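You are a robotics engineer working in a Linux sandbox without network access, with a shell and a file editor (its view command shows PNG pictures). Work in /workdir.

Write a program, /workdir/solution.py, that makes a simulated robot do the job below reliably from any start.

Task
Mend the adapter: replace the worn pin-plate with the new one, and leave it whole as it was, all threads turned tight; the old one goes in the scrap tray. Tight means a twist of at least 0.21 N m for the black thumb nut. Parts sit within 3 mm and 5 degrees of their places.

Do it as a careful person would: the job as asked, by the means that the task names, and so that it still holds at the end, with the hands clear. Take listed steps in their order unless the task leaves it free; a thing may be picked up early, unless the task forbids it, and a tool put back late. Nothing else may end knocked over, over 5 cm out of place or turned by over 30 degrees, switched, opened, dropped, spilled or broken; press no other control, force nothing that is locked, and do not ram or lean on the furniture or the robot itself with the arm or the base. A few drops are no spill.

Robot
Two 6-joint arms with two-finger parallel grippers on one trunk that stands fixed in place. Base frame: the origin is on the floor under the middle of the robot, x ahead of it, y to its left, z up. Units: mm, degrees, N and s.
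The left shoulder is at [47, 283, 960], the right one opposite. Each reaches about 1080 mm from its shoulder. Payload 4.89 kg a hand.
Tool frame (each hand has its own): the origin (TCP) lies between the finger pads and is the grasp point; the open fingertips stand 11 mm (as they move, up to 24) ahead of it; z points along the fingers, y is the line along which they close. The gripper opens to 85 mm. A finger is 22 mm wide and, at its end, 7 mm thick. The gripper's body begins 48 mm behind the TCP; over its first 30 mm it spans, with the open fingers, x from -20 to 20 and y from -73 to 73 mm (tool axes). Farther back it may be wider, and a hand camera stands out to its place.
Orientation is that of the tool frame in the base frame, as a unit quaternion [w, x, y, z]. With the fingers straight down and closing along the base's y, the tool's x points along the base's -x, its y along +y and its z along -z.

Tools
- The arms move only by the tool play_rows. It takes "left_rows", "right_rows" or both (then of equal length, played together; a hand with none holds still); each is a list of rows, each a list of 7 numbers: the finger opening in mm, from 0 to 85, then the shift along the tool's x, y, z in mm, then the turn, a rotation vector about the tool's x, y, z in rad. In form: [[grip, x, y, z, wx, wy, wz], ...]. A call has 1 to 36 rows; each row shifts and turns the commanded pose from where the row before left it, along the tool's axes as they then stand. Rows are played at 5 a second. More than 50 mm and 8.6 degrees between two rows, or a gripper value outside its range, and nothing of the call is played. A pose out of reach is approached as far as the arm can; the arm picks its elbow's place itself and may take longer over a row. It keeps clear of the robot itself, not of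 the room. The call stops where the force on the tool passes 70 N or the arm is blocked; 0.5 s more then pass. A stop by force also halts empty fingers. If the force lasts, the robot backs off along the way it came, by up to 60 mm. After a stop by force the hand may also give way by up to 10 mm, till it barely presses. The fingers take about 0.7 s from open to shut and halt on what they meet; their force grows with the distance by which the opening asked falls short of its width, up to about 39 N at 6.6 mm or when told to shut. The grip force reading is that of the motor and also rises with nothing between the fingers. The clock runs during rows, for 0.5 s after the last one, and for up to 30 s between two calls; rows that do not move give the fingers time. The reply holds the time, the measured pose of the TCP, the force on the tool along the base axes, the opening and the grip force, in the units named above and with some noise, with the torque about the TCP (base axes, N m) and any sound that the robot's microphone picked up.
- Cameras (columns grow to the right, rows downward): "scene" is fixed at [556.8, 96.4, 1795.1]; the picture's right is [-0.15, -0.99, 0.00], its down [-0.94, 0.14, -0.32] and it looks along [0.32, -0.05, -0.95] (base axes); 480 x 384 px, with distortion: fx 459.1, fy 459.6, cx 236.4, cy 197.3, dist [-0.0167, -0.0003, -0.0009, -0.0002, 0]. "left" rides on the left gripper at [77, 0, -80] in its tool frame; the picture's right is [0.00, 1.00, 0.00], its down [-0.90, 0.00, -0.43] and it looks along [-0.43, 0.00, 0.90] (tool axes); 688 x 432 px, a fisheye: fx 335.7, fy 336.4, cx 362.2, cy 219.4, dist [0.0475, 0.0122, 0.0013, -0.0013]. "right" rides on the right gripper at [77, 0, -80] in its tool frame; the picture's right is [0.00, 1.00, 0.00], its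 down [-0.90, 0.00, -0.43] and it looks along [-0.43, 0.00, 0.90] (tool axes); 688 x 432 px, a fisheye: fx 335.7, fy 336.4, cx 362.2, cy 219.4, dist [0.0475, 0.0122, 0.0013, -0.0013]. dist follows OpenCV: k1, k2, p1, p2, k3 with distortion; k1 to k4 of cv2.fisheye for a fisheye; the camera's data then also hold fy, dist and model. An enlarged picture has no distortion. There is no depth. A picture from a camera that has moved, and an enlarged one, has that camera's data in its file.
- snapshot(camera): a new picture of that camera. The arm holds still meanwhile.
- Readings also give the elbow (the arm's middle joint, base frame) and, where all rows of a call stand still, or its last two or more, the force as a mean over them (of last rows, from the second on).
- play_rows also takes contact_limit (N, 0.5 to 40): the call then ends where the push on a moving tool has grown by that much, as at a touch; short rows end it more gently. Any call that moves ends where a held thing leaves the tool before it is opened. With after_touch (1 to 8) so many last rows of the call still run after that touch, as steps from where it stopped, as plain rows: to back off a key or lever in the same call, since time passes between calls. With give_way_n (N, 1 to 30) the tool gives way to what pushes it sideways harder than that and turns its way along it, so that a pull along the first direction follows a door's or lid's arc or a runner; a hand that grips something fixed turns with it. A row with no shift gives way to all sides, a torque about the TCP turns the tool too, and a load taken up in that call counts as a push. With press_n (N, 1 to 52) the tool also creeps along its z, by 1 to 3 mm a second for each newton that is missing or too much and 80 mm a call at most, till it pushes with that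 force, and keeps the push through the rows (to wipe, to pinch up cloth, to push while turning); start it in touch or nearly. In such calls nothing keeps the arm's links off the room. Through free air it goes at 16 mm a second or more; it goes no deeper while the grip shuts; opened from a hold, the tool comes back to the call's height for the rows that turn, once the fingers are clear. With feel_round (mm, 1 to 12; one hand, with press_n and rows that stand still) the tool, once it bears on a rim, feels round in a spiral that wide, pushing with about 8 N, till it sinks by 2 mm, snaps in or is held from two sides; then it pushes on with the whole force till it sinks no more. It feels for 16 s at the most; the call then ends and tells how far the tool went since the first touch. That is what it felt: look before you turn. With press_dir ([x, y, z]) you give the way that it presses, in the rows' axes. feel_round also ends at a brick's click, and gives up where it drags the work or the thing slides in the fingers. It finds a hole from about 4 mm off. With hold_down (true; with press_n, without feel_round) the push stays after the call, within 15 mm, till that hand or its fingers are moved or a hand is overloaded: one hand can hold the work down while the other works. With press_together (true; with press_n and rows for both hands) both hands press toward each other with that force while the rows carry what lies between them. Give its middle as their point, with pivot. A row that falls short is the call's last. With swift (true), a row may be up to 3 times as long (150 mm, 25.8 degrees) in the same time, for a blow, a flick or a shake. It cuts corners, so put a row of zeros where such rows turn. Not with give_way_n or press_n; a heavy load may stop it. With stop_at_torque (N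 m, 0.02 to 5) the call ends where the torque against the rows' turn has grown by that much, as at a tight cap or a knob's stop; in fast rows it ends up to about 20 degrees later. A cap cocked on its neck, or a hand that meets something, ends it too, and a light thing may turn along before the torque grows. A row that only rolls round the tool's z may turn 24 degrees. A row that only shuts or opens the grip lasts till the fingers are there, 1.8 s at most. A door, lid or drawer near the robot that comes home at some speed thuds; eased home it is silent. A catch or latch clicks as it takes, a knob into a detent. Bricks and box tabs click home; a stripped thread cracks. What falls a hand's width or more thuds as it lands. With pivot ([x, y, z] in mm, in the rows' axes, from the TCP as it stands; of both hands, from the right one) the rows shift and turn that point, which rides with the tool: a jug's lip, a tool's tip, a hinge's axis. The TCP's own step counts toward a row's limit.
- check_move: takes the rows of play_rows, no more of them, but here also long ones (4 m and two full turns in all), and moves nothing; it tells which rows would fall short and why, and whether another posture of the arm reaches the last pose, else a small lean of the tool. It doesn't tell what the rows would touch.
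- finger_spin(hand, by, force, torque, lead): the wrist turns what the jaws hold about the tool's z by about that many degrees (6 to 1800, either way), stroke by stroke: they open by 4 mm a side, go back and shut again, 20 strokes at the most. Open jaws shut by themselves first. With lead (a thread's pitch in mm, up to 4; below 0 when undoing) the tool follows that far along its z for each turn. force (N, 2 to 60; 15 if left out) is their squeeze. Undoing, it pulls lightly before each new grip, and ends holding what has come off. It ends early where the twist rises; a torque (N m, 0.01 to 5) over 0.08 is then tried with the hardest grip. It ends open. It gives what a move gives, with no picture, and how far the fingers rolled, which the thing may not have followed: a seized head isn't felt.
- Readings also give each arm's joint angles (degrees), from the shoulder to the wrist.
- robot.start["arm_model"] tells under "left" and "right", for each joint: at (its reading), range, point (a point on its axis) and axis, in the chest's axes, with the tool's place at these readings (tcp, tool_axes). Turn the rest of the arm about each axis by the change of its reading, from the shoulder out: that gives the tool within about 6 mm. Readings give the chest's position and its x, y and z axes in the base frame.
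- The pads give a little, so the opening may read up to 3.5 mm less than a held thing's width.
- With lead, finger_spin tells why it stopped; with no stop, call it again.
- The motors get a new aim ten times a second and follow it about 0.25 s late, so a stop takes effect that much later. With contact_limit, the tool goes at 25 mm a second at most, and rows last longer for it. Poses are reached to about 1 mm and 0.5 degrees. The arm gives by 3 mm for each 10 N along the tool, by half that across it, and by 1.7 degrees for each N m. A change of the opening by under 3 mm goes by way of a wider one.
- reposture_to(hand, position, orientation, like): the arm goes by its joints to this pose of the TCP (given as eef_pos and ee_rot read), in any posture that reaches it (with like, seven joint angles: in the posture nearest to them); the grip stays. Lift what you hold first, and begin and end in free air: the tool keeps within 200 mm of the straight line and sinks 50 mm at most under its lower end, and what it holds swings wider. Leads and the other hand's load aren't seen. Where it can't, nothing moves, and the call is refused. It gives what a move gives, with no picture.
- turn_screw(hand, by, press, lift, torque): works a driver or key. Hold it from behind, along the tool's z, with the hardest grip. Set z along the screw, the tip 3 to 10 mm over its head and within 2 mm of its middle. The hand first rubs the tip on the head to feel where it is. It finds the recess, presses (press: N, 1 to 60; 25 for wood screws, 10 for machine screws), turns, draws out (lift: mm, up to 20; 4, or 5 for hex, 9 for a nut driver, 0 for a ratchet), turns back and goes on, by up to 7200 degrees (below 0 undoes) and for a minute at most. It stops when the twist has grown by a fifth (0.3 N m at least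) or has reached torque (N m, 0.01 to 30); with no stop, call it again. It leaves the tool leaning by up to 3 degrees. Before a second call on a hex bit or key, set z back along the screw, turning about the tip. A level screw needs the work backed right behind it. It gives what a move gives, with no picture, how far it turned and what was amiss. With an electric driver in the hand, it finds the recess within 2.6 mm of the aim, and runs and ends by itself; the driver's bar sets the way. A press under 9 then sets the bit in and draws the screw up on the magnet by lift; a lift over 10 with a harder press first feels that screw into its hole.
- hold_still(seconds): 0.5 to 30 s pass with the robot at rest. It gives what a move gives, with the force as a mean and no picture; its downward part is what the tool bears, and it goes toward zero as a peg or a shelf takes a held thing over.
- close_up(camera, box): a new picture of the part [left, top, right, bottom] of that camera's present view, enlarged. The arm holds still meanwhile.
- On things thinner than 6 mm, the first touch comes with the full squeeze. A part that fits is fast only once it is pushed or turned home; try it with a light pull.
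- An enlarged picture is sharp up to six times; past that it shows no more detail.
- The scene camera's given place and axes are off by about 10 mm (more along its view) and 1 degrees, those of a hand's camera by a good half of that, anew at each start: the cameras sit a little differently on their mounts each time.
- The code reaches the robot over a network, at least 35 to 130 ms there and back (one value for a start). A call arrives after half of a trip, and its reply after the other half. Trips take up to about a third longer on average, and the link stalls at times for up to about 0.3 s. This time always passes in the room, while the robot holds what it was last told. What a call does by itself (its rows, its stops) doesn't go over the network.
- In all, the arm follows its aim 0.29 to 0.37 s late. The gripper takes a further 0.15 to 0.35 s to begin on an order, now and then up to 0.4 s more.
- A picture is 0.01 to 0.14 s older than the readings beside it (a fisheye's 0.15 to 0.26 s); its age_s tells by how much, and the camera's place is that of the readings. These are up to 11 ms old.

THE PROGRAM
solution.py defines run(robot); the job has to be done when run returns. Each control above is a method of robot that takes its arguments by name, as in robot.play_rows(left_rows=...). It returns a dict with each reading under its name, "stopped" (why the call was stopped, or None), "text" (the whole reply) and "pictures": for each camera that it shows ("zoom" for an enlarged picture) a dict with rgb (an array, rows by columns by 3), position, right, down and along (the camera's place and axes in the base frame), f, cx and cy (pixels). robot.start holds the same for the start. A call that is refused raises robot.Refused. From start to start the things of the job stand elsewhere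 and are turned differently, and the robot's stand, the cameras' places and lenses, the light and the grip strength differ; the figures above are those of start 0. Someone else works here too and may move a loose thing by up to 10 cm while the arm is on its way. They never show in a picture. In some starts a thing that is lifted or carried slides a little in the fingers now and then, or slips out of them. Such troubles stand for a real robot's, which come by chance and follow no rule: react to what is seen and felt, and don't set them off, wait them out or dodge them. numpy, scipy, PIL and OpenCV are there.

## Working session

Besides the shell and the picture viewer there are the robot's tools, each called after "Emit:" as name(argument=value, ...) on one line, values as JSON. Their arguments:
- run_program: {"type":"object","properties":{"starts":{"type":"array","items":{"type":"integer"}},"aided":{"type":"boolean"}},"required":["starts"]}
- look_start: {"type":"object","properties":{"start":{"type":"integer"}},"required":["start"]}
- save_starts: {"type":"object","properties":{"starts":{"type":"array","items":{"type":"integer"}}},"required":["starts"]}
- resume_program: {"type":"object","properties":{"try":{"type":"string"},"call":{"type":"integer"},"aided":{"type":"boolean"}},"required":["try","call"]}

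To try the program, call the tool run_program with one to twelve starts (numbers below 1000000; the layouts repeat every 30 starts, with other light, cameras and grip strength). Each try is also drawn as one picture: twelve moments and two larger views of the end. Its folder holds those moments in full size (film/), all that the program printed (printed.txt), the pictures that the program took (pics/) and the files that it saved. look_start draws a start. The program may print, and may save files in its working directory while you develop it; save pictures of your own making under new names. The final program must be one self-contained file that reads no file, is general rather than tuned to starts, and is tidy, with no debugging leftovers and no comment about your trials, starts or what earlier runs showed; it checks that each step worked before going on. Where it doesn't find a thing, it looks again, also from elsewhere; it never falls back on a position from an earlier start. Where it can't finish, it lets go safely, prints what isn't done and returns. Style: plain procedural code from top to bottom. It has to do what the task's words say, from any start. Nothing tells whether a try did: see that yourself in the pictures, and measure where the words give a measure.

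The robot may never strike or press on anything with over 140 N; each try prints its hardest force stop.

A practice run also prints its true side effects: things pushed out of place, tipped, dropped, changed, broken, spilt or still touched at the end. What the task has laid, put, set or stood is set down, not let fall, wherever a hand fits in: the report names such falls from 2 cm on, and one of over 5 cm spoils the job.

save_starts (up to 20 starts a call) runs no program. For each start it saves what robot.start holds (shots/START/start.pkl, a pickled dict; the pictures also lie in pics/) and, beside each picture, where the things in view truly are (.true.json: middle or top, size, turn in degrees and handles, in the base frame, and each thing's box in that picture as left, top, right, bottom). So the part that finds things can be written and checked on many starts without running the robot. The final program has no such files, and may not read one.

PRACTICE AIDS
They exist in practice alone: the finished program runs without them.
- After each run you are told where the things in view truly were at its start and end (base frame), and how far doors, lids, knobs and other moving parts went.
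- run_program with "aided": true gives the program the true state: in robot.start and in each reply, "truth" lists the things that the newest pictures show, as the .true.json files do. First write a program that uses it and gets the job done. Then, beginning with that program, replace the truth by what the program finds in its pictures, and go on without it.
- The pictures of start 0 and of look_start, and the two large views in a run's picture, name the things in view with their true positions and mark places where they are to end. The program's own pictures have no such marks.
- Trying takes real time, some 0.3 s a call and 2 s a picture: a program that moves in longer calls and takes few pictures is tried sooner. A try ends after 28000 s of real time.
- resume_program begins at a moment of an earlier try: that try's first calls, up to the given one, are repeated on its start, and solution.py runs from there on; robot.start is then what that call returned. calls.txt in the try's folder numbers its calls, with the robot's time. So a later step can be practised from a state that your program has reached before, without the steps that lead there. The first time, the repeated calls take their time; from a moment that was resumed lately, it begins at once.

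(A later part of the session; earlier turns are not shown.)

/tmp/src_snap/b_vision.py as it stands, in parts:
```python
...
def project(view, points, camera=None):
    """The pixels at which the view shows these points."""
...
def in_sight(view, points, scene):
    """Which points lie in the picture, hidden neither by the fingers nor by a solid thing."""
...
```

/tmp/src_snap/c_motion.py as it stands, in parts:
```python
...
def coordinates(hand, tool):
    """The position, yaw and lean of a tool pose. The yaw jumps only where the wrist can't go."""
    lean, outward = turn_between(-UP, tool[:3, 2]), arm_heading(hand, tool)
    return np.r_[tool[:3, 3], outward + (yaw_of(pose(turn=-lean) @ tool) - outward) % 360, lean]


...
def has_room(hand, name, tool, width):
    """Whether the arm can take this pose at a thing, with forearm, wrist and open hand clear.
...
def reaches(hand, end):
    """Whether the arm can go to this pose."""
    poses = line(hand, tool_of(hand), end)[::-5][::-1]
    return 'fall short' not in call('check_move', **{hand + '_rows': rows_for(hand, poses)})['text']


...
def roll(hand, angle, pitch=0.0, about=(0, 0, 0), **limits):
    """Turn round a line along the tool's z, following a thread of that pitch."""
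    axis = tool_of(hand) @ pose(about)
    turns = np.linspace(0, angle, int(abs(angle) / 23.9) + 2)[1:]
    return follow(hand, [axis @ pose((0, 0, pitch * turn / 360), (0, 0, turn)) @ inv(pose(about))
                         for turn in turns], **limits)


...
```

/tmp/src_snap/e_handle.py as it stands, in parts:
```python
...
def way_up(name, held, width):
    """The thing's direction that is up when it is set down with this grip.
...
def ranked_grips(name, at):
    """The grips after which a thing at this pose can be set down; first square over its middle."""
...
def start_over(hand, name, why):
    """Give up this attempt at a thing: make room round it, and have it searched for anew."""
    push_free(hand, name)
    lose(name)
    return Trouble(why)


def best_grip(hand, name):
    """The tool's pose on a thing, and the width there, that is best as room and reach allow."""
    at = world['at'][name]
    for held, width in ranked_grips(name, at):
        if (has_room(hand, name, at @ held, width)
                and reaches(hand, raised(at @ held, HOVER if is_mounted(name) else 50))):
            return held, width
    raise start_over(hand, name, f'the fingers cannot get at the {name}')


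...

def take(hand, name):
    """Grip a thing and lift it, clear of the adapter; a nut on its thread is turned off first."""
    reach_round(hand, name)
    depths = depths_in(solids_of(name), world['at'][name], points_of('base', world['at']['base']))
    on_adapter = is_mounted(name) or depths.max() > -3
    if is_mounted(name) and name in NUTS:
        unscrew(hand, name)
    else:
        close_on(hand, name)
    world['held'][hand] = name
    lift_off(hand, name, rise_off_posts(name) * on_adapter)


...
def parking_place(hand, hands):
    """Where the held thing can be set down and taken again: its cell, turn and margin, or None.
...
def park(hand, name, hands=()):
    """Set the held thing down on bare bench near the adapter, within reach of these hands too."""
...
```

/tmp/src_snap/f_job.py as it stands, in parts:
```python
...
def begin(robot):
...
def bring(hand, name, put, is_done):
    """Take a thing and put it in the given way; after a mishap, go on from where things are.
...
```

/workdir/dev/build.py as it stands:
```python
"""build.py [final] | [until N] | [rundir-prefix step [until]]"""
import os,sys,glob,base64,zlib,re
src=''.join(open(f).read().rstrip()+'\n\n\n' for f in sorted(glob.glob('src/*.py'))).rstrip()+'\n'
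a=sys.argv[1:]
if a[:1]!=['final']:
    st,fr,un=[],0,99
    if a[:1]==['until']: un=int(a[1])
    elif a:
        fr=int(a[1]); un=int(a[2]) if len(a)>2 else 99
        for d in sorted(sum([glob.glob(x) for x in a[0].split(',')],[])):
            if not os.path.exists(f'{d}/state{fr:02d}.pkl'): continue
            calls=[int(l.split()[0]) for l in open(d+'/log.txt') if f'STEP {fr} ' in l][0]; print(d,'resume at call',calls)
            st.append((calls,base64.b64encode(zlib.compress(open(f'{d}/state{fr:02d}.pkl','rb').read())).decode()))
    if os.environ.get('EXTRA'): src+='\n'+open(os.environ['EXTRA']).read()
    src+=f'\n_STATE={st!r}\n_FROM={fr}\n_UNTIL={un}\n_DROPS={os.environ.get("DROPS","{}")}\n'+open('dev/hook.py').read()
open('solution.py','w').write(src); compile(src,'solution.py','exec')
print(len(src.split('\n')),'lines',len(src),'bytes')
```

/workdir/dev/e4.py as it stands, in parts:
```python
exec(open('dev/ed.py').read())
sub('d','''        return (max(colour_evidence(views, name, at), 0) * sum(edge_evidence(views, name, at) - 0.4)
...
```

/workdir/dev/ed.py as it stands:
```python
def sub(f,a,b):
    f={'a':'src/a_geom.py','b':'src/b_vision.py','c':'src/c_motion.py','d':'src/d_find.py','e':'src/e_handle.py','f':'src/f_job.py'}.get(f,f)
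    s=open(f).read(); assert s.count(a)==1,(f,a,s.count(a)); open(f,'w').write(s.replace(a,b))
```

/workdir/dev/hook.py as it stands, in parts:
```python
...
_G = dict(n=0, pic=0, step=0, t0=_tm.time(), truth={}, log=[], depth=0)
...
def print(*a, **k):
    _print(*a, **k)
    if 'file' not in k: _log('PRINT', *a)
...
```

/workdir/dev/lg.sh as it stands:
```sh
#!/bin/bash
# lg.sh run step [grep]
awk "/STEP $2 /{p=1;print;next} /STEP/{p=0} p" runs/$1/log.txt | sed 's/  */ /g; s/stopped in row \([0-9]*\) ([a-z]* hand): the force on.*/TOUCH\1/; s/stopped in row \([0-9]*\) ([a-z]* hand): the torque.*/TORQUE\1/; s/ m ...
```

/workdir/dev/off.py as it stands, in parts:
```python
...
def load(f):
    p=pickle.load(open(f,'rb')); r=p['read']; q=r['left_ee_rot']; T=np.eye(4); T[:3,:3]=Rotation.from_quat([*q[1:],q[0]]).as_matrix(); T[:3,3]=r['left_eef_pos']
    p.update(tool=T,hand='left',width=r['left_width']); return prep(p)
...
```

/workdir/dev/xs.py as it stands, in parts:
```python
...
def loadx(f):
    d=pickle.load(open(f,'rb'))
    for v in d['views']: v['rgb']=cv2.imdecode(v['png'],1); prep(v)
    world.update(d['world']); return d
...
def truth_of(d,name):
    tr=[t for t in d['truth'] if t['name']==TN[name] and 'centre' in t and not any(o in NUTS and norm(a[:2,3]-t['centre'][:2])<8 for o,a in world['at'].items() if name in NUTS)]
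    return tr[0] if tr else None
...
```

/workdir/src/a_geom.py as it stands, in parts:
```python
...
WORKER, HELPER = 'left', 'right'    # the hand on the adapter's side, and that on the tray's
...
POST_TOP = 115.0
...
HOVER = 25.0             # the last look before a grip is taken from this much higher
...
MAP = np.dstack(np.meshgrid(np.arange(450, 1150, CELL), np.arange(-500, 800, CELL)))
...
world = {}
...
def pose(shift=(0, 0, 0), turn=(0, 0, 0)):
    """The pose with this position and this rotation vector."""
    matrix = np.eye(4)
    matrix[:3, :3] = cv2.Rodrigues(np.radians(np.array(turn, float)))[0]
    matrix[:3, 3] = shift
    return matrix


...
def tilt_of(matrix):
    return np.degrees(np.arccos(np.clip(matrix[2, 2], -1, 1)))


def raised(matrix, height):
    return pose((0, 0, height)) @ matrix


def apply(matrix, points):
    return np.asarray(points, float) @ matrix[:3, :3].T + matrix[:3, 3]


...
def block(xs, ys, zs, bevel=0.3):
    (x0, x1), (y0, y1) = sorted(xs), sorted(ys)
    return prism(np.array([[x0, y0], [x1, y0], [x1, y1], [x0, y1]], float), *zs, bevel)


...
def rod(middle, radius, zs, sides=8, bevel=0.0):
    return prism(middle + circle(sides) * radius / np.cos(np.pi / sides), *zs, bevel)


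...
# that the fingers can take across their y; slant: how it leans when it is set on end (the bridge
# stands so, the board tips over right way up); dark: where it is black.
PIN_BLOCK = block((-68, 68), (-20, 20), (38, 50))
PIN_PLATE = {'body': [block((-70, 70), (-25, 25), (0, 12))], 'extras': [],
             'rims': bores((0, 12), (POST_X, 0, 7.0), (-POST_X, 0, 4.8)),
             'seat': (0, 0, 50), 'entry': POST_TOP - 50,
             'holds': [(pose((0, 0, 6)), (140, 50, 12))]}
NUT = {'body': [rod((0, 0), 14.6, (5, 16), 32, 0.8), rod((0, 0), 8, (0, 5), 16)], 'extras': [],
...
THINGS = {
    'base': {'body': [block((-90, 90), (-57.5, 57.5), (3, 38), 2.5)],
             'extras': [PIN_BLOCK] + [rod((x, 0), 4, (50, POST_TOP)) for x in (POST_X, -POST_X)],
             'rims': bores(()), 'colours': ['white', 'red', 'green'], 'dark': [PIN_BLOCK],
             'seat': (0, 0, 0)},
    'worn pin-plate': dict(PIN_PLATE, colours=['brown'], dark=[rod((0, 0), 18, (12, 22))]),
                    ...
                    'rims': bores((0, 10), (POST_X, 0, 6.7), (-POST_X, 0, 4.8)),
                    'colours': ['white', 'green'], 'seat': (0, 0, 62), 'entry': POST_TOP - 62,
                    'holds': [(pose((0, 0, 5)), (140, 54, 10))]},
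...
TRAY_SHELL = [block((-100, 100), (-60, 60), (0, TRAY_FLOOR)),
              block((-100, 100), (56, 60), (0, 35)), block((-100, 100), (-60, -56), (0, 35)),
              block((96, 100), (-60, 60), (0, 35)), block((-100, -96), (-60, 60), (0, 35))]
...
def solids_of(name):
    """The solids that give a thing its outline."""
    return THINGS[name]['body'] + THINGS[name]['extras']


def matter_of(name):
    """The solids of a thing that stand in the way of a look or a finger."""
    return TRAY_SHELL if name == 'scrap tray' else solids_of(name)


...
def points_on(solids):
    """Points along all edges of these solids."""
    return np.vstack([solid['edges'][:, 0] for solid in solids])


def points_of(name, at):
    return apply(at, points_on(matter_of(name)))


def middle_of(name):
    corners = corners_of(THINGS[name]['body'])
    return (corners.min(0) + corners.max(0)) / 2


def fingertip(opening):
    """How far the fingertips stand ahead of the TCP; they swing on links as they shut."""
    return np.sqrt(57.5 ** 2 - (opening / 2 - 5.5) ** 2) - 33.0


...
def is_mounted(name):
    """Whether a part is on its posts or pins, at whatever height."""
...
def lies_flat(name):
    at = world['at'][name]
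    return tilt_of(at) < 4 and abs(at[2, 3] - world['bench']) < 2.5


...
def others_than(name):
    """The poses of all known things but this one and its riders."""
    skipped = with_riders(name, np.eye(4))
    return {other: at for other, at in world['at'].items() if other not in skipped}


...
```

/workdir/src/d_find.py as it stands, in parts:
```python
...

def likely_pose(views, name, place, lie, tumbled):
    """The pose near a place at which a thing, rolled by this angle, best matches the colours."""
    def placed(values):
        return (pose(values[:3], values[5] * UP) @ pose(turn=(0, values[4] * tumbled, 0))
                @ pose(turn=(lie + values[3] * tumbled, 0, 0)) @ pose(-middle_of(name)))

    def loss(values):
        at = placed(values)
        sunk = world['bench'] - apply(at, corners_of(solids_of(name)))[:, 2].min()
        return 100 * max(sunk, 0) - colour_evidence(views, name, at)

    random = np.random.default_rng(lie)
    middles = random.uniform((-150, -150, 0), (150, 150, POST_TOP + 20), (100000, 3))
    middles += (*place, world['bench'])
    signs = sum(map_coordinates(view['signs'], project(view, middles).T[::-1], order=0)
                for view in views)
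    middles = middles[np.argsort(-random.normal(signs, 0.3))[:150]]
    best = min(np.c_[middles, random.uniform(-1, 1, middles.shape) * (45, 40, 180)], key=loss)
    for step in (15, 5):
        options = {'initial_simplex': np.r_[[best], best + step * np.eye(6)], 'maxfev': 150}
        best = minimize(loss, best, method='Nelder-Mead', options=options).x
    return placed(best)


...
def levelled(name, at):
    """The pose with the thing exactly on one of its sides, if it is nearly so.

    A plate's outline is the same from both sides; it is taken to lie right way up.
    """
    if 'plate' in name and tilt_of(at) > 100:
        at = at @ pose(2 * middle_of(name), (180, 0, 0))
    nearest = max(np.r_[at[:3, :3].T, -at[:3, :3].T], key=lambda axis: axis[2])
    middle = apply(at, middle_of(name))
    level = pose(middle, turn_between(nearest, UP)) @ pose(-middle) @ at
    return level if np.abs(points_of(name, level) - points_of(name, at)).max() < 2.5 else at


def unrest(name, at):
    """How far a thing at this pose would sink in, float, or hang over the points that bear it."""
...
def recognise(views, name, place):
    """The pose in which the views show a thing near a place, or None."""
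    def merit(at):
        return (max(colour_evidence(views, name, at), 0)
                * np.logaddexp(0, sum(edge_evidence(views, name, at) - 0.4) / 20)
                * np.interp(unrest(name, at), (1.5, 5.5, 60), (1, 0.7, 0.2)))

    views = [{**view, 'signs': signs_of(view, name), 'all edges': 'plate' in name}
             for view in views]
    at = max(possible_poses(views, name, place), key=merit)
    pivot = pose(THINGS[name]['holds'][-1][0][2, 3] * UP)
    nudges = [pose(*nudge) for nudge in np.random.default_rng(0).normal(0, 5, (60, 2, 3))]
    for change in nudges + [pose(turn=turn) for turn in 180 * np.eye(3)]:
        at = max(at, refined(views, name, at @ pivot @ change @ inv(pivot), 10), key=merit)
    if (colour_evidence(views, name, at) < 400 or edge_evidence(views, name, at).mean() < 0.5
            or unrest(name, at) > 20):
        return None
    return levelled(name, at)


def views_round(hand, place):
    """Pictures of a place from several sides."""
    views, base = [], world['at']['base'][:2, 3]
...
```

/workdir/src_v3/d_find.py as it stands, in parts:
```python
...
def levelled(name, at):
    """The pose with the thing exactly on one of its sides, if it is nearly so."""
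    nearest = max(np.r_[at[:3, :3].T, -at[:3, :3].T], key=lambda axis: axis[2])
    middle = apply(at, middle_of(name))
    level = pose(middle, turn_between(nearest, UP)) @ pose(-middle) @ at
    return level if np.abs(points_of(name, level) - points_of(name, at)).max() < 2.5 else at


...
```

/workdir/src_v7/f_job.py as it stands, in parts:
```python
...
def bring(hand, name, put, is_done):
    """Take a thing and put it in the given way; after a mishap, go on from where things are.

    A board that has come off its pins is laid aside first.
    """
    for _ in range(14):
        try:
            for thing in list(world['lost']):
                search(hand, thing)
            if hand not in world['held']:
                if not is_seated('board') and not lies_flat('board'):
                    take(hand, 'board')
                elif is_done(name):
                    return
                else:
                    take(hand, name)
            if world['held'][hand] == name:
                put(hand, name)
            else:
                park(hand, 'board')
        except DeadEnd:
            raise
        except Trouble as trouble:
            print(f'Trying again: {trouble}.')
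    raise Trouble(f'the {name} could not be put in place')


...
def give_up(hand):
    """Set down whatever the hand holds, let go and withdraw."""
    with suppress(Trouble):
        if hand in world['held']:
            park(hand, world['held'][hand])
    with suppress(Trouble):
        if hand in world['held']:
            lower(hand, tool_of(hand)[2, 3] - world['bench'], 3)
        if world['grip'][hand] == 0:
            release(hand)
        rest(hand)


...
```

View /workdir/runs/042_start86/film.png

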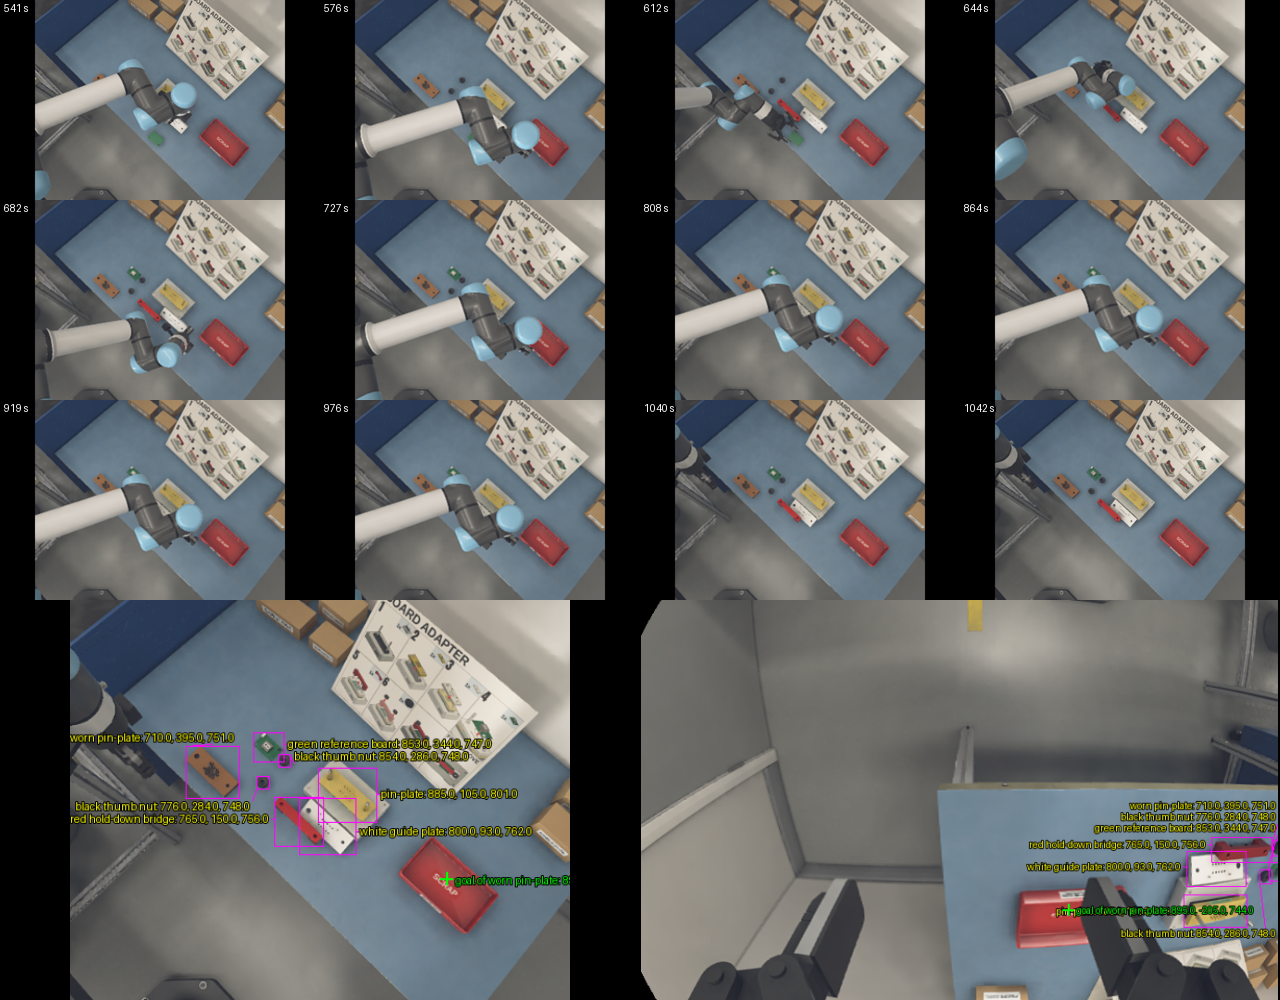

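```bash
cd /workdir && cat > dev/e5.py <<'EOF'
exec(open('dev/ed.py').read())
sub('e','''def best_grip(hand, name):
    """The tool's pose on a thing, and the width there, that is best as room and reach allow."""
    at = world['at'][name]
    for held, width in ranked_grips(name, at):
        if (has_room(hand, name, at @ held, width)
                and reaches(hand, raised(at @ held, HOVER if is_mounted(name) else 50))):
            return held, width
    raise start_over(hand, name, f'the fingers cannot get at the {name}')
''','''def free_grips(hand, name):
    """The tool's poses on a thing, and the widths there, that room and reach allow; best first."""
    at = world['at'][name]
    for held, width in ranked_grips(name, at):
        if (has_room(hand, name, at @ held, width)
                and reaches(hand, raised(at @ held, HOVER if is_mounted(name) else 50))):
            yield held, width


def best_grip(hand, name):
    for grip in free_grips(hand, name):
        return grip
    raise start_over(hand, name, f'the fingers cannot get at the {name}')


def first_to_take(hand, name):
    """The thing itself or, if the fingers cannot get at it, a loose part that hems it in."""
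    own = KDTree(points_of(name, world['at'][name]))
    near = [other for other, at in others_than(name).items()
            if 'holds' in THINGS[other] and not is_mounted(other)
            and own.query(points_of(other, at))[0].min() < 30]
    return next((part for part in [name] + near if near and any(free_grips(hand, part))), name)
''')
sub('f',"""                    take(hand, 'board')
""","""                    take(hand, first_to_take(hand, 'board'))
""")
sub('f',"""                    take(hand, name)
""","""                    take(hand, first_to_take(hand, name))
""")
sub('f',"park(hand, 'board')","park(hand, world['held'][hand])")
sub('f',"A board that has come off its pins is laid aside first.","A board that has come off its pins, or a part that is in the way, is laid aside first.")
sub('a',"""             'seat': (0, 0, 50), 'entry': POST_TOP - 50,
""","""             'pins': [block((-17, 17), (-8, 8), (12, 22))],
             'seat': (0, 0, 50), 'entry': POST_TOP - 50,
""")
sub('a',"""                    'colours': ['white', 'green'], 'seat'""","""                    'pins': [rod((x, -15.5), 2, (10, 18)) for x in (28, -28)],
                    'colours': ['white', 'green'], 'seat'""")
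sub('a',"return TRAY_SHELL if name == 'scrap tray' else solids_of(name)","return TRAY_SHELL if name == 'scrap tray' else solids_of(name) + THINGS[name].get('pins', [])")
EOF
python dev/e5.py; cat > dev/y3.py <<'EOF'
exec(open('dev/xs.py').read())
def contrasts(views,name,at):
    out=[]
    pins=apply(at,points_on(THINGS[name]['pins']))
    for view in views:
        seen=pins[in_sight(view,pins,{**world['at'],name:at})]
        if len(seen)>len(pins)/4:
            grey=np.log(view['smooth'].sum(2)+0.1); d=grey-cv2.GaussianBlur(grey,(0,0),2)
            out.append(np.abs(map_coordinates(d,project(view,seen).T[::-1],order=1)).mean())
    return np.array(out)*1000
rows=[]
for r in sorted(glob.glob('dev/res/*.pkl')):
    f,at=pickle.load(open(r,'rb')); d=loadx(f); name=d['name']
    if 'plate' not in name or at is None: continue
    tr=truth_of(d,name); world['at'].pop('board',None)
    rows.append((name,tr['tilt'] if tr else -1,f[5:],str(contrasts(d['views'],name,at).round()),str(contrasts(d['views'],name,at@pose(2*middle_of(name),(180,0,0))).round())))
d=loadx('runs/041_start86/x007.pkl'); at=pickle.load(open('dev/w86.pkl','rb'))['at']['guide plate']; print(contrasts(d['views'],'guide plate',at))
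for r in sorted(rows): print(*r)
EOF
python dev/y3.py
```

```text
[39.36 29.41 22.35 44.6 ]
guide plate 0 012_start20/x015.pkl [63. 87. 87. 80.] []
guide plate 0 015_start22/x016.pkl [67. 64. 91. 68.] []
guide plate 0 015_start6/x025.pkl [67. 56. 86. 62.] []
guide plate 0 015_start8/x032.pkl [ 90. 108. 135.  74.] []
guide plate 0 016_start12/x015.pkl [ 68.  80. 100.  69.] []
guide plate 0 016_start12/x031.pkl [92. 96. 79. 94.] []
guide plate 0 018_start14/x037.pkl [55.] []
guide plate 0 018_start24/x015.pkl [53. 74. 86. 63.] []
guide plate 0 018_start29/x015.pkl [ 84. 110.  91.  75.] []
guide plate 0 34/x001.pkl [76. 83. 88. 62.] []
guide plate 0 34/x004.pkl [46. 45. 53. 43.] []
guide plate 7 018_start8/x029.pkl [113. 102.  96.  97.] []
guide plate 9 015_start12/x038.pkl [ 91. 115.  99.  82.] []
guide plate 9 015_start12/x081.pkl [43. 47. 65. 55.] []
guide plate 17 015_start21/x016.pkl [ 99. 113. 103.  80.] []
guide plate 17 018_start24/x029.pkl [ 71.  78. 102.  74.] []
guide plate 18 016_start6/x031.pkl [64. 77. 85. 76.] []
guide plate 35 018_start28/x025.pkl [85. 95. 79. 97.] []
guide plate 137 018_start10/x015.pkl [1. 1. 1. 1.] []
guide plate 169 018_start26/x015.pkl [ 2.  5. 33.  3.] []
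new pin-plate 0 016_start12/x024.pkl [67. 43. 83. 47.] []
new pin-plate 0 016_start22/x021.pkl [42. 58. 46. 42.] []
new pin-plate 0 016_start6/x021.pkl [34. 31. 54. 38.] []
new pin-plate 18 015_start19/x029.pkl [63. 35. 26. 55.] []
worn pin-plate 0 015_start13/x063.pkl [80. 74. 76. 79.] []
worn pin-plate 0 015_start23/x019.pkl [66. 70. 84. 72.] []
worn pin-plate 0 015_start23/x053.pkl [57. 54. 57. 79.] []
worn pin-plate 0 015_start7/x019.pkl [52. 75. 68. 58.] []
worn pin-plate 0 016_start15/x019.pkl [64. 80. 81. 74.] []
worn pin-plate 0 017_start15/x008.pkl [66. 50. 68. 74.] []
worn pin-plate 0 018_start19/x018.pkl [61. 58. 61. 66.] []
worn pin-plate 0 018_start8/x022.pkl [65. 88. 80. 76.] []
worn pin-plate 5 018_start29/x022.pkl [53. 70. 75. 66.] []
worn pin-plate 40 017_start15/x006.pkl [70. 71. 90. 88.] []
worn pin-plate 43 016_start15/x050.pkl [73. 60. 93. 84.] []
worn pin-plate 45 017_start15/x004.pkl [72. 63. 81. 77.] []
worn pin-plate 176 019_start19/x003.pkl [2. 1. 6. 2.] []
worn pin-plate 180 019_start19/x006.pkl [2. 2. 2. 2.] []
worn pin-plate 180 019_start19/x035.pkl [2. 1. 2. 2.] []
```

```bash
cd /workdir && cat > dev/e6.py <<'EOF'
exec(open('dev/ed.py').read())
sub('d','''    """The pose with the thing exactly on one of its sides, if it is nearly so.

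    A plate's outline is the same from both sides; it is taken to lie right way up.
    """
    if 'plate' in name and tilt_of(at) > 100:
        at = at @ pose(2 * middle_of(name), (180, 0, 0))
''','''    """The pose with the thing exactly on one of its sides, if it is nearly so."""
''')
sub('d','''def likely_pose(''','''def pin_evidence(views, name, at):
    """How many more views show the pins of a plate at this pose than show a plain face there."""
    pins, votes = apply(at, points_on(THINGS[name]['pins'])), 0
    for view in views:
        seen = in_sight(view, pins, {**world['at'], name: at})
        if seen.mean() > 0.25:
            grey, pixels = np.log(view['smooth'].sum(2) + 0.1), project(view, pins[seen])
            relief = np.abs(grey - cv2.GaussianBlur(grey, (0, 0), 2))
            votes += np.sign(map_coordinates(relief, pixels.T[::-1], order=1).mean() - 0.012)
    return votes


def likely_pose(''')
sub('d','''        return None
    return levelled(name, at)
''','''        return None
    if 'pins' in THINGS[name]:
        at = max(at, at @ pose(2 * middle_of(name), (180, 0, 0)),
                 key=lambda side: pin_evidence(views, name, side) + side[2, 2] / 3)
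    return levelled(name, at)
''')
sub('a',"""# stands so, the board tips over right way up); dark: where it is black.
""","""# stands so, the board tips over right way up); dark: where it is black; pins: what stands on a
# plate's upper side.
""")
EOF
python dev/e6.py; cat > dev/y4.py <<'EOF'
exec(open('dev/xs.py').read())
W=pickle.load(open('dev/w86.pkl','rb'))
def reaches(h,e): return True
def settool(T): world['read']['left_eef_pos']=T[:3,3]; world['read']['left_ee_rot']=np.roll(Rotation.from_matrix(T[:3,:3]).as_quat(),1)
def cycle(n):
    for k in range(4):
        world['held']={}
        if lies_flat(n): break
        m=first_to_take('left',n); g=next(free_grips('left',m),None)
        if g is None: print('  no grip'); return
        h,w=g; T=world['at'][m]@h; settool(T); world['width']['left']=w; world['held']['left']=m
        t=time.time(); r=parking_place('left',('left',))
        print('  ',m,'tip',apply(h,(0,0,fingertip(w))),w,coordinates('left',T),'%.1f'%(time.time()-t))
        if not r: print('  no park'); return
        P=pose((*MAP[r[0]],world['bench']))@r[1]; print('     park',P[:3,3],tilt_of(P),r[2],coordinates('left',P@h),'unrest',unrest(m,P)); world['at'][m]=P
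if sys.argv[1]=='0':
    world.update(W); world['at']['board']=pose((851,343,740.1),(0,0,-90)); cycle('guide plate')
    n='worn pin-plate'; world['at'][n]=world['at'][n]@pose(2*middle_of(n),(180,0,0)); cycle(n)
for c in [['018_start26/x015'],['019_start19/x006','019_start19/x003','018_start10/x015']][int(sys.argv[1])]:
    world.update(W); d=loadx('runs/'+c+'.pkl'); n=d['name']
    world['bare']=pickle.load(open(sorted(glob.glob('runs/'+c[:-5]+'/state*.pkl'))[-1],'rb'))['bare']
    at=world['at'][n]=recognise(d['views'],n,d['place']); print(c,tilt_of(at),truth_of(d,n)['tilt'],unrest(n,at)); cycle(n)
EOF
export OMP_NUM_THREADS=1; time (python dev/y4.py 0 > /tmp/a.txt 2>&1 & python dev/y4.py 1 > /tmp/b.txt 2>&1; wait); cat /tmp/a.txt /tmp/b.txt
```

```text
   bridge tip [ 0.  0. 20.] 24 [763.33 149.6  784.23  89.39   0.    -0.     0.  ] 0.3
     park [802.5 492.5 740.1] 0.0 50 [802.5  492.5  784.23  90.     0.     0.     0.  ] unrest 0.0
  no grip
   worn pin-plate tip [7.78 0.   2.46] 50 [707.95 396.71 764.55  89.95  45.    -0.04   0.  ] 1.8
     park [ 720.76 -104.24  810.1 ] 90.00000000000001 50 [ 711.95 -113.05  817.23  225.     31.82  -31.82    0.  ] unrest 0.0
   worn pin-plate tip [ 7.46  0.   10.93] 50 [735.94 -89.06 820.9   45.   -21.21  21.21   0.  ] 0.3
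     park [ 717.5 -122.5  740.1] 0.0 50 [ 717.5  -111.7   761.57  270.    -60.     -0.      0.  ] unrest 0.0
018_start26/x015 169.16501030433488 169 0.37847889103670695
   guide plate tip [-40.   0.   7.] 54 [770.19 -14.83 769.25  87.48   0.23  10.83   0.  ] 1.1
     park [915.   297.5  759.13] 180.0 42 [955.   297.5  772.46 180.     0.     0.     0.  ] unrest 13.335205078125
   guide plate tip [-3.46  0.    3.  ] 54 [908.3  297.5  773.74 180.     0.   -30.     0.  ] 6.0
     park [725.     0.   811.43] 90.00000000000001 25 [725.    14.61 818.13 270.   -60.     0.     0.  ] unrest 1.1368683772161603e-13
   guide plate tip [-5.73  0.   10.93] 54 [725.   -21.09 823.3  270.    30.     0.     0.  ] 0.3
     park [717.5  -60.   741.13] 0.0 50 [717.5  -48.13 762.22 270.   -60.     0.     0.  ] unrest 0.0
019_start19/x006 180.0 180 0.00258545830604362
   worn pin-plate tip [-7.78  0.    2.46] 50 [735.5   11.   774.59 269.79 -45.     0.16   0.  ] 0.3
     park [735.    11.   810.15] 90.00000000000001 50 [735.    23.45 817.28  90.   -45.     0.     0.  ] unrest 0.0
   worn pin-plate tip [-7.46  0.   10.93] 50 [735.   -10.47 820.95 270.    30.     0.     0.  ] 0.2
     park [725.    80.   740.15] 1.2074182697257333e-06 50 [725.    69.2  761.62  90.    60.    -0.     0.  ] unrest 0.0
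019_start19/x003 179.99999914622634 176 0.9927904577998561
   worn pin-plate tip [-8.43  0.    4.6 ] 50 [841.37 150.43 814.82  82.07 -29.71   4.14   0.  ] 0.3
     park [737.5  121.5  810.15] 90.00000000000001 50 [737.5  107.83 812.26  90.    60.    -0.     0.  ] unrest 0.0
   worn pin-plate tip [-7.78  0.    9.54] 50 [737.5  145.95 817.28  90.   -45.    -0.     0.  ] 0.2
     park [727.5   17.5  740.15] 0.0 50 [727.5   10.36 764.6   90.    45.    -0.     0.  ] unrest 0.0
018_start10/x015 137.4830532558328 137 5.137622012199017
   second nut tip [0.  0.  3.5] 29.5 [687.5  277.5  767.64 150.     0.     0.     0.  ] 0.3
     park [822.5  550.   740.39] 0.0 50 [822.5  550.   767.64  90.     0.     0.     0.  ] unrest 0.0
  no grip
real	0m41.320s
user	1m5.102s
sys	0m0.188s
```

```bash
cd /workdir && cat > dev/y5.py <<'EOF'
s=open('dev/y4.py').read(); exec(s[:s.index("if sys.argv")])
world.update(W); world['at']['board']=pose((851,343,740.1),(0,0,-90)); world['at']['bridge']=pose((802,492,740.1),(0,0,90)); n='guide plate'
for yaw in (90,270,45,0):
  for pos in ((725,10),):
    A=pose((*pos,0),(0,0,yaw))@pose(turn=(-169.3,0,0)); A=raised(A,740.1-points_of(n,A)[:,2].min()); world['at'][n]=A; print(yaw,unrest(n,A)); 
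    g=next(free_grips('left',n)); print(way_up(n,*g),apply(g[0],(0,0,fingertip(54))),coordinates('left',A@g[0]))
EOF
python dev/y5.py; cat > dev/extra7.py <<'EOF'
def run(robot):
    begin(robot); _G['step'] = 7
    def steps():
        bring(WORKER, 'guide plate', park, lies_flat)
        for n in ('guide plate', 'worn pin-plate'):
            world['at'][n] = world['at'][n] @ pose(2 * middle_of(n), (180, 0, 0))
            bring(WORKER, n, park, lies_flat)
    try: steps()
    except Trouble as t: print('STOP', t)
_search = search
def search(hand, name):
    _G['searches'] = _G.get('searches', 0) + 1
    if _G['searches'] > 11: raise SystemExit
    return _search(hand, name)
EOF
EXTRA=dev/extra7.py python dev/build.py runs/039_start86 8 12
```

```text
90 0.003948484028683197
[-0. -0. -1.] [0. 0. 7.] [727.47  10.   768.35  90.     0.    10.7    0.  ]
270 0.003948484028683197
[-0. -0. -1.] [0. 0. 7.] [722.53  10.   768.35  90.     0.   -10.7    0.  ]
45 0.003948484028683197
[-0. -0. -1.] [0. 0. 7.] [726.75   8.25 768.35 225.     7.57   7.57   0.  ]
0 0.003948484028683197
[-0. -0. -1.] [0. 0. 7.] [725.     7.53 768.35 180.    10.7    0.     0.  ]
runs/039_start86 resume at call 251
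1775 lines 91601 bytes
```

```bash
cd /workdir && python -c "
exec(open('dev/ed.py').read()); sub('e','missed < 0.72','missed < 0.79')"; python dev/y5.py
```

```text
90 0.003948484028683197
[1. 0. 0.] [-5.66  0.   -0.66] [727.79  18.72 770.02 274.44 -45.22   8.39   0.  ]
270 0.003948484028683197
[1. 0. 0.] [-5.66  0.   -0.66] [722.21   1.28 770.02  94.44  45.22  -8.39   0.  ]
45 0.003948484028683197
[1. 0. 0.] [-5.66  0.   -0.66] [733.14  14.19 770.02 229.44 -26.04  37.91   0.  ]
0 0.003948484028683197
[-1.  0.  0.] [ 5.66  0.   -0.66] [716.28   7.21 770.02  -4.44   8.39 -45.22   0.  ]
```

```bash
cd /workdir && EXTRA=dev/extra7.py python dev/build.py runs/039_start86 8 12; (export OMP_NUM_THREADS=1; nohup python dev/bench.py 0 p1 > dev/b_p3_0.txt 2>&1 && nohup python dev/bench.py 1 p1 > dev/b_p3_1.txt 2>&1 & )
```

```text
runs/039_start86 resume at call 251
1775 lines 91601 bytes
```

Emit:
resume_program(try="039_start86", call=251, aided=true)

```text
start 86: the program ran to its end; ended at 1075 s after 208 calls; force stops 0; side effects: none; picture: runs/043_start86/film.png
truly, at the start (base frame, mm): pin-plate middle [853.0, 435.0, 751.0], turned -12.0 degrees; white guide plate middle [885.0, 105.0, 811.0], turned -90.0 degrees; green reference board middle [885.0, 105.0, 819.0], turned -90.0 degrees; red hold-down bridge middle [885.0, 105.0, 828.0], turned -90.0 degrees; black thumb nut middle [885.0, 161.0, 852.0], turned -90.0 degrees; black thumb nut middle [885.0, 49.0, 852.0], turned -90.0 degrees; worn pin-plate middle [885.0, 105.0, 801.0], turned -90.0 degrees; scrap tray top [895.0, -205.0, 744.0], turned -90.0 degrees; white weighing cup middle [410.0, 710.0, 930.0], turned 0.0 degrees; scrap tray middle [895.0, -205.0, 757.0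], turned -90.0 degrees
truly, at the end (base frame, mm): pin-plate middle [884.0, 105.0, 801.0], turned -90.0 degrees; white guide plate middle [798.0, 34.0, 749.0], turned -85.0 degrees; green reference board middle [854.0, 343.0, 747.0], turned 90.0 degrees; red hold-down bridge middle [910.0, 489.0, 756.0], turned -90.0 degrees; black thumb nut middle [854.0, 286.0, 748.0], turned -162.0 degrees; black thumb nut middle [776.0, 284.0, 748.0], turned -154.0 degrees; worn pin-plate middle [716.0, 425.0, 751.0], turned -90.0 degrees; scrap tray top [895.0, -205.0, 744.0], turned -90.0 degrees; adapter base middle [883.0, 105.0, 798.0], turned -90.0 degrees; white weighing cup middle [410.0, 710.0, 930.0], turned 0.0 degrees
Trying again: the fingers cannot get at the guide plate.
Trying again: the fingers cannot get at the guide plate.
Trying again: the guide plate has stuck.
Trying again: the left arm has fallen short.
```

```bash
cd /workdir; for s in 8 9 10; do bash dev/lg.sh 043_start86 $s . 190| grep -v "views_round\|FIT.*adopt\|check:\|align\|release" ; done | tail -n +14; cat dev/b_p3_?.txt | wc -l; grep -h BAD dev/b_p3_?.txt
```

```text
 304 663.2 EXAMINE 035 board [852.5 366.75] True [851.42 342.19 741.26] yaw -90 tilt 0 e 0.77 ([854.0 343.0 747.0] 90.0 0) 11s
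 307 682.9 travel hover l 19 [763.5 149.4 808.7] [89.4 0.2 -0.1] q -79.7 F [0.0 0.0 0.3] Mz 0.01 w 35.3
 310 686.9 reach_round l 9 [764.8 150.5 783.6] [89.4 -0.1 0.2] q -79.9 F [0.1 0.9 0.7] Mz 0.01 w 35.3
 311 688.6 set_grip close_on l 3 [764.8 150.6 783.7] [89.1 -0.1 0.2] q -80.3 F [-0.1 1.0 0.5] Mz 0.0 w 24.2
 312 690.4 lower l 5 [764.8 150.6 792.0] [89.1 -0.1 0.2] q -80.3 F [-1.0 1.0 -1.5] Mz -0.01 w 24.2
 313 698.7 travel park l 36 [892.0 451.2 823.3] [89.6 -0.1 0.4] q -101.8 F [-0.1 0.5 -1.5] Mz 0.0 w 24.2
 314 700.8 travel park l 7 [909.3 489.5 822.9] [90.2 -0.1 0.4] q -103.7 F [-0.4 -0.6 -2.2] Mz -0.05 w 24.2
 315 700.8 FIT 044 measure_held bridge 0.92 1 [909.09 490.19 779.38 -0.21 0.16 90.33] d [ 0.36 0.27 0.08 -0.01 0.22 0.04] ([909.0 489.0 795.0] -90.0 0)
 317 702.7 set_down l 3 [910.5 489.6 823.6] [89.6 0.2 -0. ] q -104.1 F [-0.5 0.4 -1.9] Mz 0.01 w 24.2
 318 705.4 lower l 10 [910.9 489.6 791.6] [89.6 0.2 -0. ] q -104.1 F [0.1 0.1 -1.9] Mz 0.02 w 24.2
 319 708.3 lower l 23 [910.4 490.1 784.2] [89.6 0. -0. ] q -104.1 F [0.4 -0.1 -0.6] Mz 0.02 w 24.2 TOUCH11
 322 720.2 travel push_free l 36 [795.3 118.1 793.7] [271. 0.4 -30. ] q 104.0 F [1.2 0.2 1.0] Mz 0.03 w 0.1
 323 721.4 travel push_free l 2 [795.2 117.9 793.1] [271. 0.4 -30. ] q 104.0 F [0.6 0.1 -0.1] Mz -0.01 w 0.1
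 324 724.3 push_free l 11 [794.8 119.0 767.3] [271. 0.4 -30. ] q 103.9 F [0.4 1.0 0.1] Mz 0.03 w 0.1
 325 732.2 push_free l 36 [795.3 54.6 767.0] [270.5 0.1 -30. ] q 108.0 F [-0.1 -0.1 0.0] Mz 0.0 w 0.1
 326 734.0 push_free l 5 [795.9 53.7 792.2] [270.5 0.1 -30. ] q 108.0 F [0.4 0.6 0.2] Mz 0.01 w 0.1
 326 734.0 PRINT Trying again: the fingers cannot get at the guide plate.
 338 751.1 EXAMINE 052 guide plate [811.41 32.59] True [803.53 -27.63 763.37] yaw 91 tilt 45 e 0.79 ([803.0 -27.0 765.0] -89.0 45) 11s
 339 771.2 travel push_free l 25 [793.8 -115.5 792.6] [ 90.8 0.3 -29.8] q -61.0 F [-0.2 0.2 -0.8] Mz 0.0 w 0.3
 340 774.2 push_free l 11 [793.8 -114.1 767.9] [ 90.8 0.3 -29.8] q -61.0 F [-0.9 0.7 0.1] Mz 0.01 w 0.3
 341 782.0 push_free l 35 [792.7 -47.1 768.2] [ 91.3 0.7 -30.1] q -64.6 F [0.2 -0.6 1.3] Mz 0.0 w 0.3
 342 783.7 push_free l 5 [792.6 -47.1 792.9] [ 91.3 0.7 -30.1] q -64.6 F [0.8 -0.1 -0.5] Mz 0.0 w 0.3
 342 783.7 PRINT Trying again: the fingers cannot get at the guide plate.
 354 801.0 EXAMINE 067 guide plate [807.04 -27.57] True [797.05 34.18 745. ] yaw 96 tilt 0 e 0.80 ([798.0 35.0 749.0] -84.0 0) 11s
 354 801.0 STEP 9 bring left guide plate wall 397
 356 820.4 travel hover l 20 [803.0 -24.6 787.2] [96.3 0.1 0.1] q -61.7 F [0.2 0.0 0.1] Mz -0.01 w 65.3
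 359 824.5 reach_round l 9 [803.7 -22.3 762.3] [95.8 0.1 0.2] q -62.4 F [0.3 -0.4 -0.2] Mz 0.02 w 65.3
 360 826.4 set_grip close_on l 3 [803.7 -22.3 762.5] [95.8 0.2 0.2] q -62.4 F [0.3 1.0 -0.4] Mz 0.05 w 54.0
 361 827.9 lower l 30 [803.5 -23.3 769.3] [95.6 -0.2 -0. ] q -62.5 F [1.2 -1.3 -1.2] Mz -0.03 w 54.0 TOUCH5
 362 829.9 lower l 6 [803.3 -23.1 762.6] [95.5 0.6 -0.1] q -62.5 F [0.0 -1.3 2.7] Mz -0.03 w 54.0
 364 833.7 PRINT Trying again: the guide plate has stuck.
 376 850.1 EXAMINE 084 guide plate [798.13 34.55] True [796.19 33.48 745.66] yaw 95 tilt 0 e 0.81 ([798.0 34.0 749.0] -85.0 0) 12s
 376 850.1 STEP 10 bring left worn pin-plate wall 474
 378 871.7 travel hover l 26 [706.9 388.5 791.8] [90. 45.2 -0.1] q -81.4 F [-0.5 0.1 0.5] Mz -0.03 w 61.1
 381 875.8 reach_round l 9 [708.7 388.8 764.1] [90. 45.2 -0.1] q -81.5 F [0.9 0.1 1.1] Mz 0.01 w 61.1
 383 878.8 set_grip close_on l 3 [709.9 388.9 764.5] [89.9 44.8 0.2] q -81.7 F [-0.1 0.3 -0.1] Mz -0.06 w 49.9
 384 880.6 lower l 5 [709.4 389.7 772.8] [89.9 44.8 0.2] q -81.8 F [-0.1 0.7 -1.2] Mz 0.02 w 49.9
 385 890.1 travel park l 36 [709.3 83.1 941.9] [169.6 37.1 -19. ] q 19.9 F [0.1 0.6 -0.9] Mz -0.02 w 49.9
 386 896.2 travel park l 27 [710.1 -128.3 857.4] [224.8 31.5 -32.4] q 86.3 F [-0.6 0.3 -0.9] Mz -0.02 w 49.9
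 387 896.2 FIT 094 measure_held worn pin-plate 0.95 1 [ 722.84 -115.9 849.09 76.58 96.04 -122.41] d [ 0.96 0.28 5.37 -0.06 1.53 -0.07] ([725.0 -114.0 849.0] 62.0 89)
 389 898.0 set_down l 3 [707.9 -132.1 857.2] [225.2 33.2 -32.8] q 87.8 F [-0.3 0.5 -1.8] Mz -0.01 w 49.9
 390 900.7 lower l 10 [708.2 -131.5 827.1] [225.2 33.2 -32.8] q 87.7 F [0.1 -1.0 -1.1] Mz -0.02 w 49.9
 391 903.8 lower l 23 [708.0 -131.7 817.7] [225.1 33.2 -32.9] q 87.8 F [-0.8 0.3 0.8] Mz 0.0 w 49.9 TOUCH13
 395 909.3 travel hover l 36 [708.5 -131.2 917.6] [225.1 33.2 -32.9] q 87.7 F [-0.9 0.3 -1.0] Mz 0.01 w 61.1
 396 911.5 travel hover l 7 [720.6 -114.6 854.3] [219.7 34.5 -34.6] q 80.4 F [0.1 0.7 -0.1] Mz 0.03 w 61.1
 396 911.5 PRINT Trying again: the left arm has fallen short.
 398 919.8 travel hover l 36 [736.2 -104.6 911.5] [ 45.3 -21. 21.1] q -116.6 F [0.7 -0.2 -0.4] Mz 0.0 w 61.1
 399 921.7 travel hover l 6 [735.5 -103.8 845.8] [ 45.3 -20.9 21.3] q -116.6 F [0.2 0.1 1.1] Mz -0.02 w 61.1
 402 925.8 reach_round l 9 [738.3 -101.2 820.4] [ 43.8 -21.1 21.7] q -118.8 F [0.2 -0.2 0.0] Mz 0.0 w 61.1
 404 929.0 set_grip close_on l 3 [738.8 -101.8 821.8] [ 43.3 -20.1 21.7] q -118.8 F [1.2 0.1 3.3] Mz 0.0 w 50.0
 405 930.8 lower l 5 [738.7 -102.0 829.4] [ 43.4 -20.1 21.8] q -118.8 F [0.2 -0.5 -0.8] Mz 0.01 w 50.0
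 406 938.9 travel park l 36 [785.0 291.2 925.4] [74.1 33.2 7.4] q -92.5 F [0.1 0.2 -2.3] Mz -0.01 w 50.0
 407 945.5 travel park l 29 [808.7 486.2 798.9] [89.6 60.1 0.5] q -88.3 F [1.6 0.9 -1.7] Mz 0.01 w 50.0
 408 945.5 FIT 096 measure_held worn pin-plate 0.95 1 [808.47 498.06 776.72 0.17 0.35 89.76] d [ 0.3 -0.08 -0.29 0.03 -0.53 -0.03] ([809.0 498.0 776.0] -90.0 179)
 410 947.4 set_down l 3 [809.3 485.6 798.4] [90.2 60.1 0.1] q -88.2 F [0.4 0.4 -1.1] Mz -0.03 w 50.0
 411 949.8 lower l 9 [809.9 485.4 773.5] [90. 60.1 0. ] q -88.2 F [-0.3 0.9 0.0] Mz 0.02 w 50.0 TOUCH9
 425 971.1 EXAMINE 104 worn pin-plate [810. 497.5] True [808.88 496.54 756.2 ] yaw 90 tilt 180 e 0.83 ([811.0 497.0 751.0] -90.0 180) 19s
 427 996.2 travel hover l 23 [807.4 489.5 800.8] [89.6 45.3 0.1] q -93.8 F [-0.1 0.5 -0.5] Mz -0.02 w 61.1
 430 1000.3 reach_round l 9 [810.9 491.1 775.3] [89.8 45. -0.2] q -94.0 F [0.1 -1.1 -0.4] Mz 0.0 w 61.1
 432 1003.6 set_grip close_on l 3 [810.7 491.1 774.3] [89.7 45. -0.3] q -94.0 F [1.0 0.1 -0.2] Mz 0.0 w 50.1
 433 1005.3 lower l 5 [810.8 491.4 782.1] [89.8 45. -0.2] q -94.0 F [-0.9 -0.3 -1.5] Mz -0.01 w 50.1
 434 1015.4 travel park l 36 [746.5 97.9 944.5] [175.6 36.4 -20.6] q 21.9 F [0.5 -0.5 -1.3] Mz 0.01 w 50.1
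 435 1021.1 travel park l 25 [708.6 -127.8 858.1] [224.8 31.5 -32. ] q 86.4 F [0.4 0.1 -1.0] Mz -0.01 w 50.1
 436 1021.1 FIT 113 measure_held worn pin-plate 0.87 1 [ 717.02 -119.64 851.01 -28.31 88.19 -9.19] d [-0.01 0.34 -0.37 0.04 -0.12 0.03] ([725.0 -111.0 852.0] 67.0 90)
 438 1022.9 set_down l 3 [712.5 -127.1 858.9] [224.8 31.5 -32. ] q 86.1 F [0.2 -0.5 -2.2] Mz 0.0 w 50.1
 439 1025.8 lower l 11 [713.0 -126.8 826.0] [224.9 31.6 -31.9] q 86.1 F [0.1 -0.2 -1.1] Mz 0.01 w 50.1
 440 1029.0 lower l 23 [712.5 -127.0 816.1] [224.8 31.6 -32. ] q 86.1 F [-0.1 -1.4 0.7] Mz 0.01 w 50.1 TOUCH13
 444 1040.7 travel hover l 36 [736.9 -103.2 911.0] [ 44.8 -21.2 21.5] q -117.3 F [0.2 -0.2 -0.8] Mz 0.0 w 61.2
 445 1042.7 travel hover l 6 [736.6 -104.3 846.0] [ 44.9 -21.3 21.4] q -117.2 F [0.8 -0.3 0.2] Mz 0.04 w 61.2
 448 1046.7 reach_round l 9 [737.5 -102.9 821.0] [ 43.4 -20.4 21.6] q -118.7 F [0.2 -0.2 -0.6] Mz 0.04 w 61.2
 449 1049.1 set_grip close_on l 3 [737.6 -102.7 821.1] [ 43.4 -20.5 21.7] q -118.8 F [0.1 0.0 2.0] Mz -0.03 w 49.9
 450 1050.9 lower l 5 [737.4 -102.7 828.6] [ 43.3 -20.3 21.5] q -118.7 F [0.2 0.2 -1.6] Mz 0.02 w 49.9
 451 1059.8 travel park l 36 [720.4 284.7 917.0] [78.2 40. 5.9] q -83.5 F [-0.1 0.2 -1.6] Mz -0.01 w 49.9
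 452 1064.1 travel park l 18 [711.8 413.4 800.3] [89.8 59.9 0.4] q -76.0 F [0.0 0.4 -2.0] Mz -0.02 w 49.9
 453 1064.1 FIT 115 measure_held worn pin-plate 0.94 1 [711.66 424.71 779.23 -0.22 0.33 90.09] d [ 0.42 0.02 0.35 0.01 -0.1 -0.02] ([712.0 425.0 789.0] -90.0 1)
 455 1066.2 set_down l 3 [716.2 413.5 799.8] [90. 60.2 0.3] q -75.8 F [0.2 -0.5 -0.7] Mz 0.01 w 49.9
 456 1068.9 lower l 10 [716.0 413.9 770.2] [90. 60.2 0.3] q -75.8 F [0.3 0.7 -0.4] Mz -0.04 w 49.9
 457 1071.6 lower l 23 [716.0 414.2 762.8] [90. 60.3 0.3] q -75.8 F [0.8 1.1 0.0] Mz -0.04 w 49.9 TOUCH11
 459 1075.1 END wall 779
74
```

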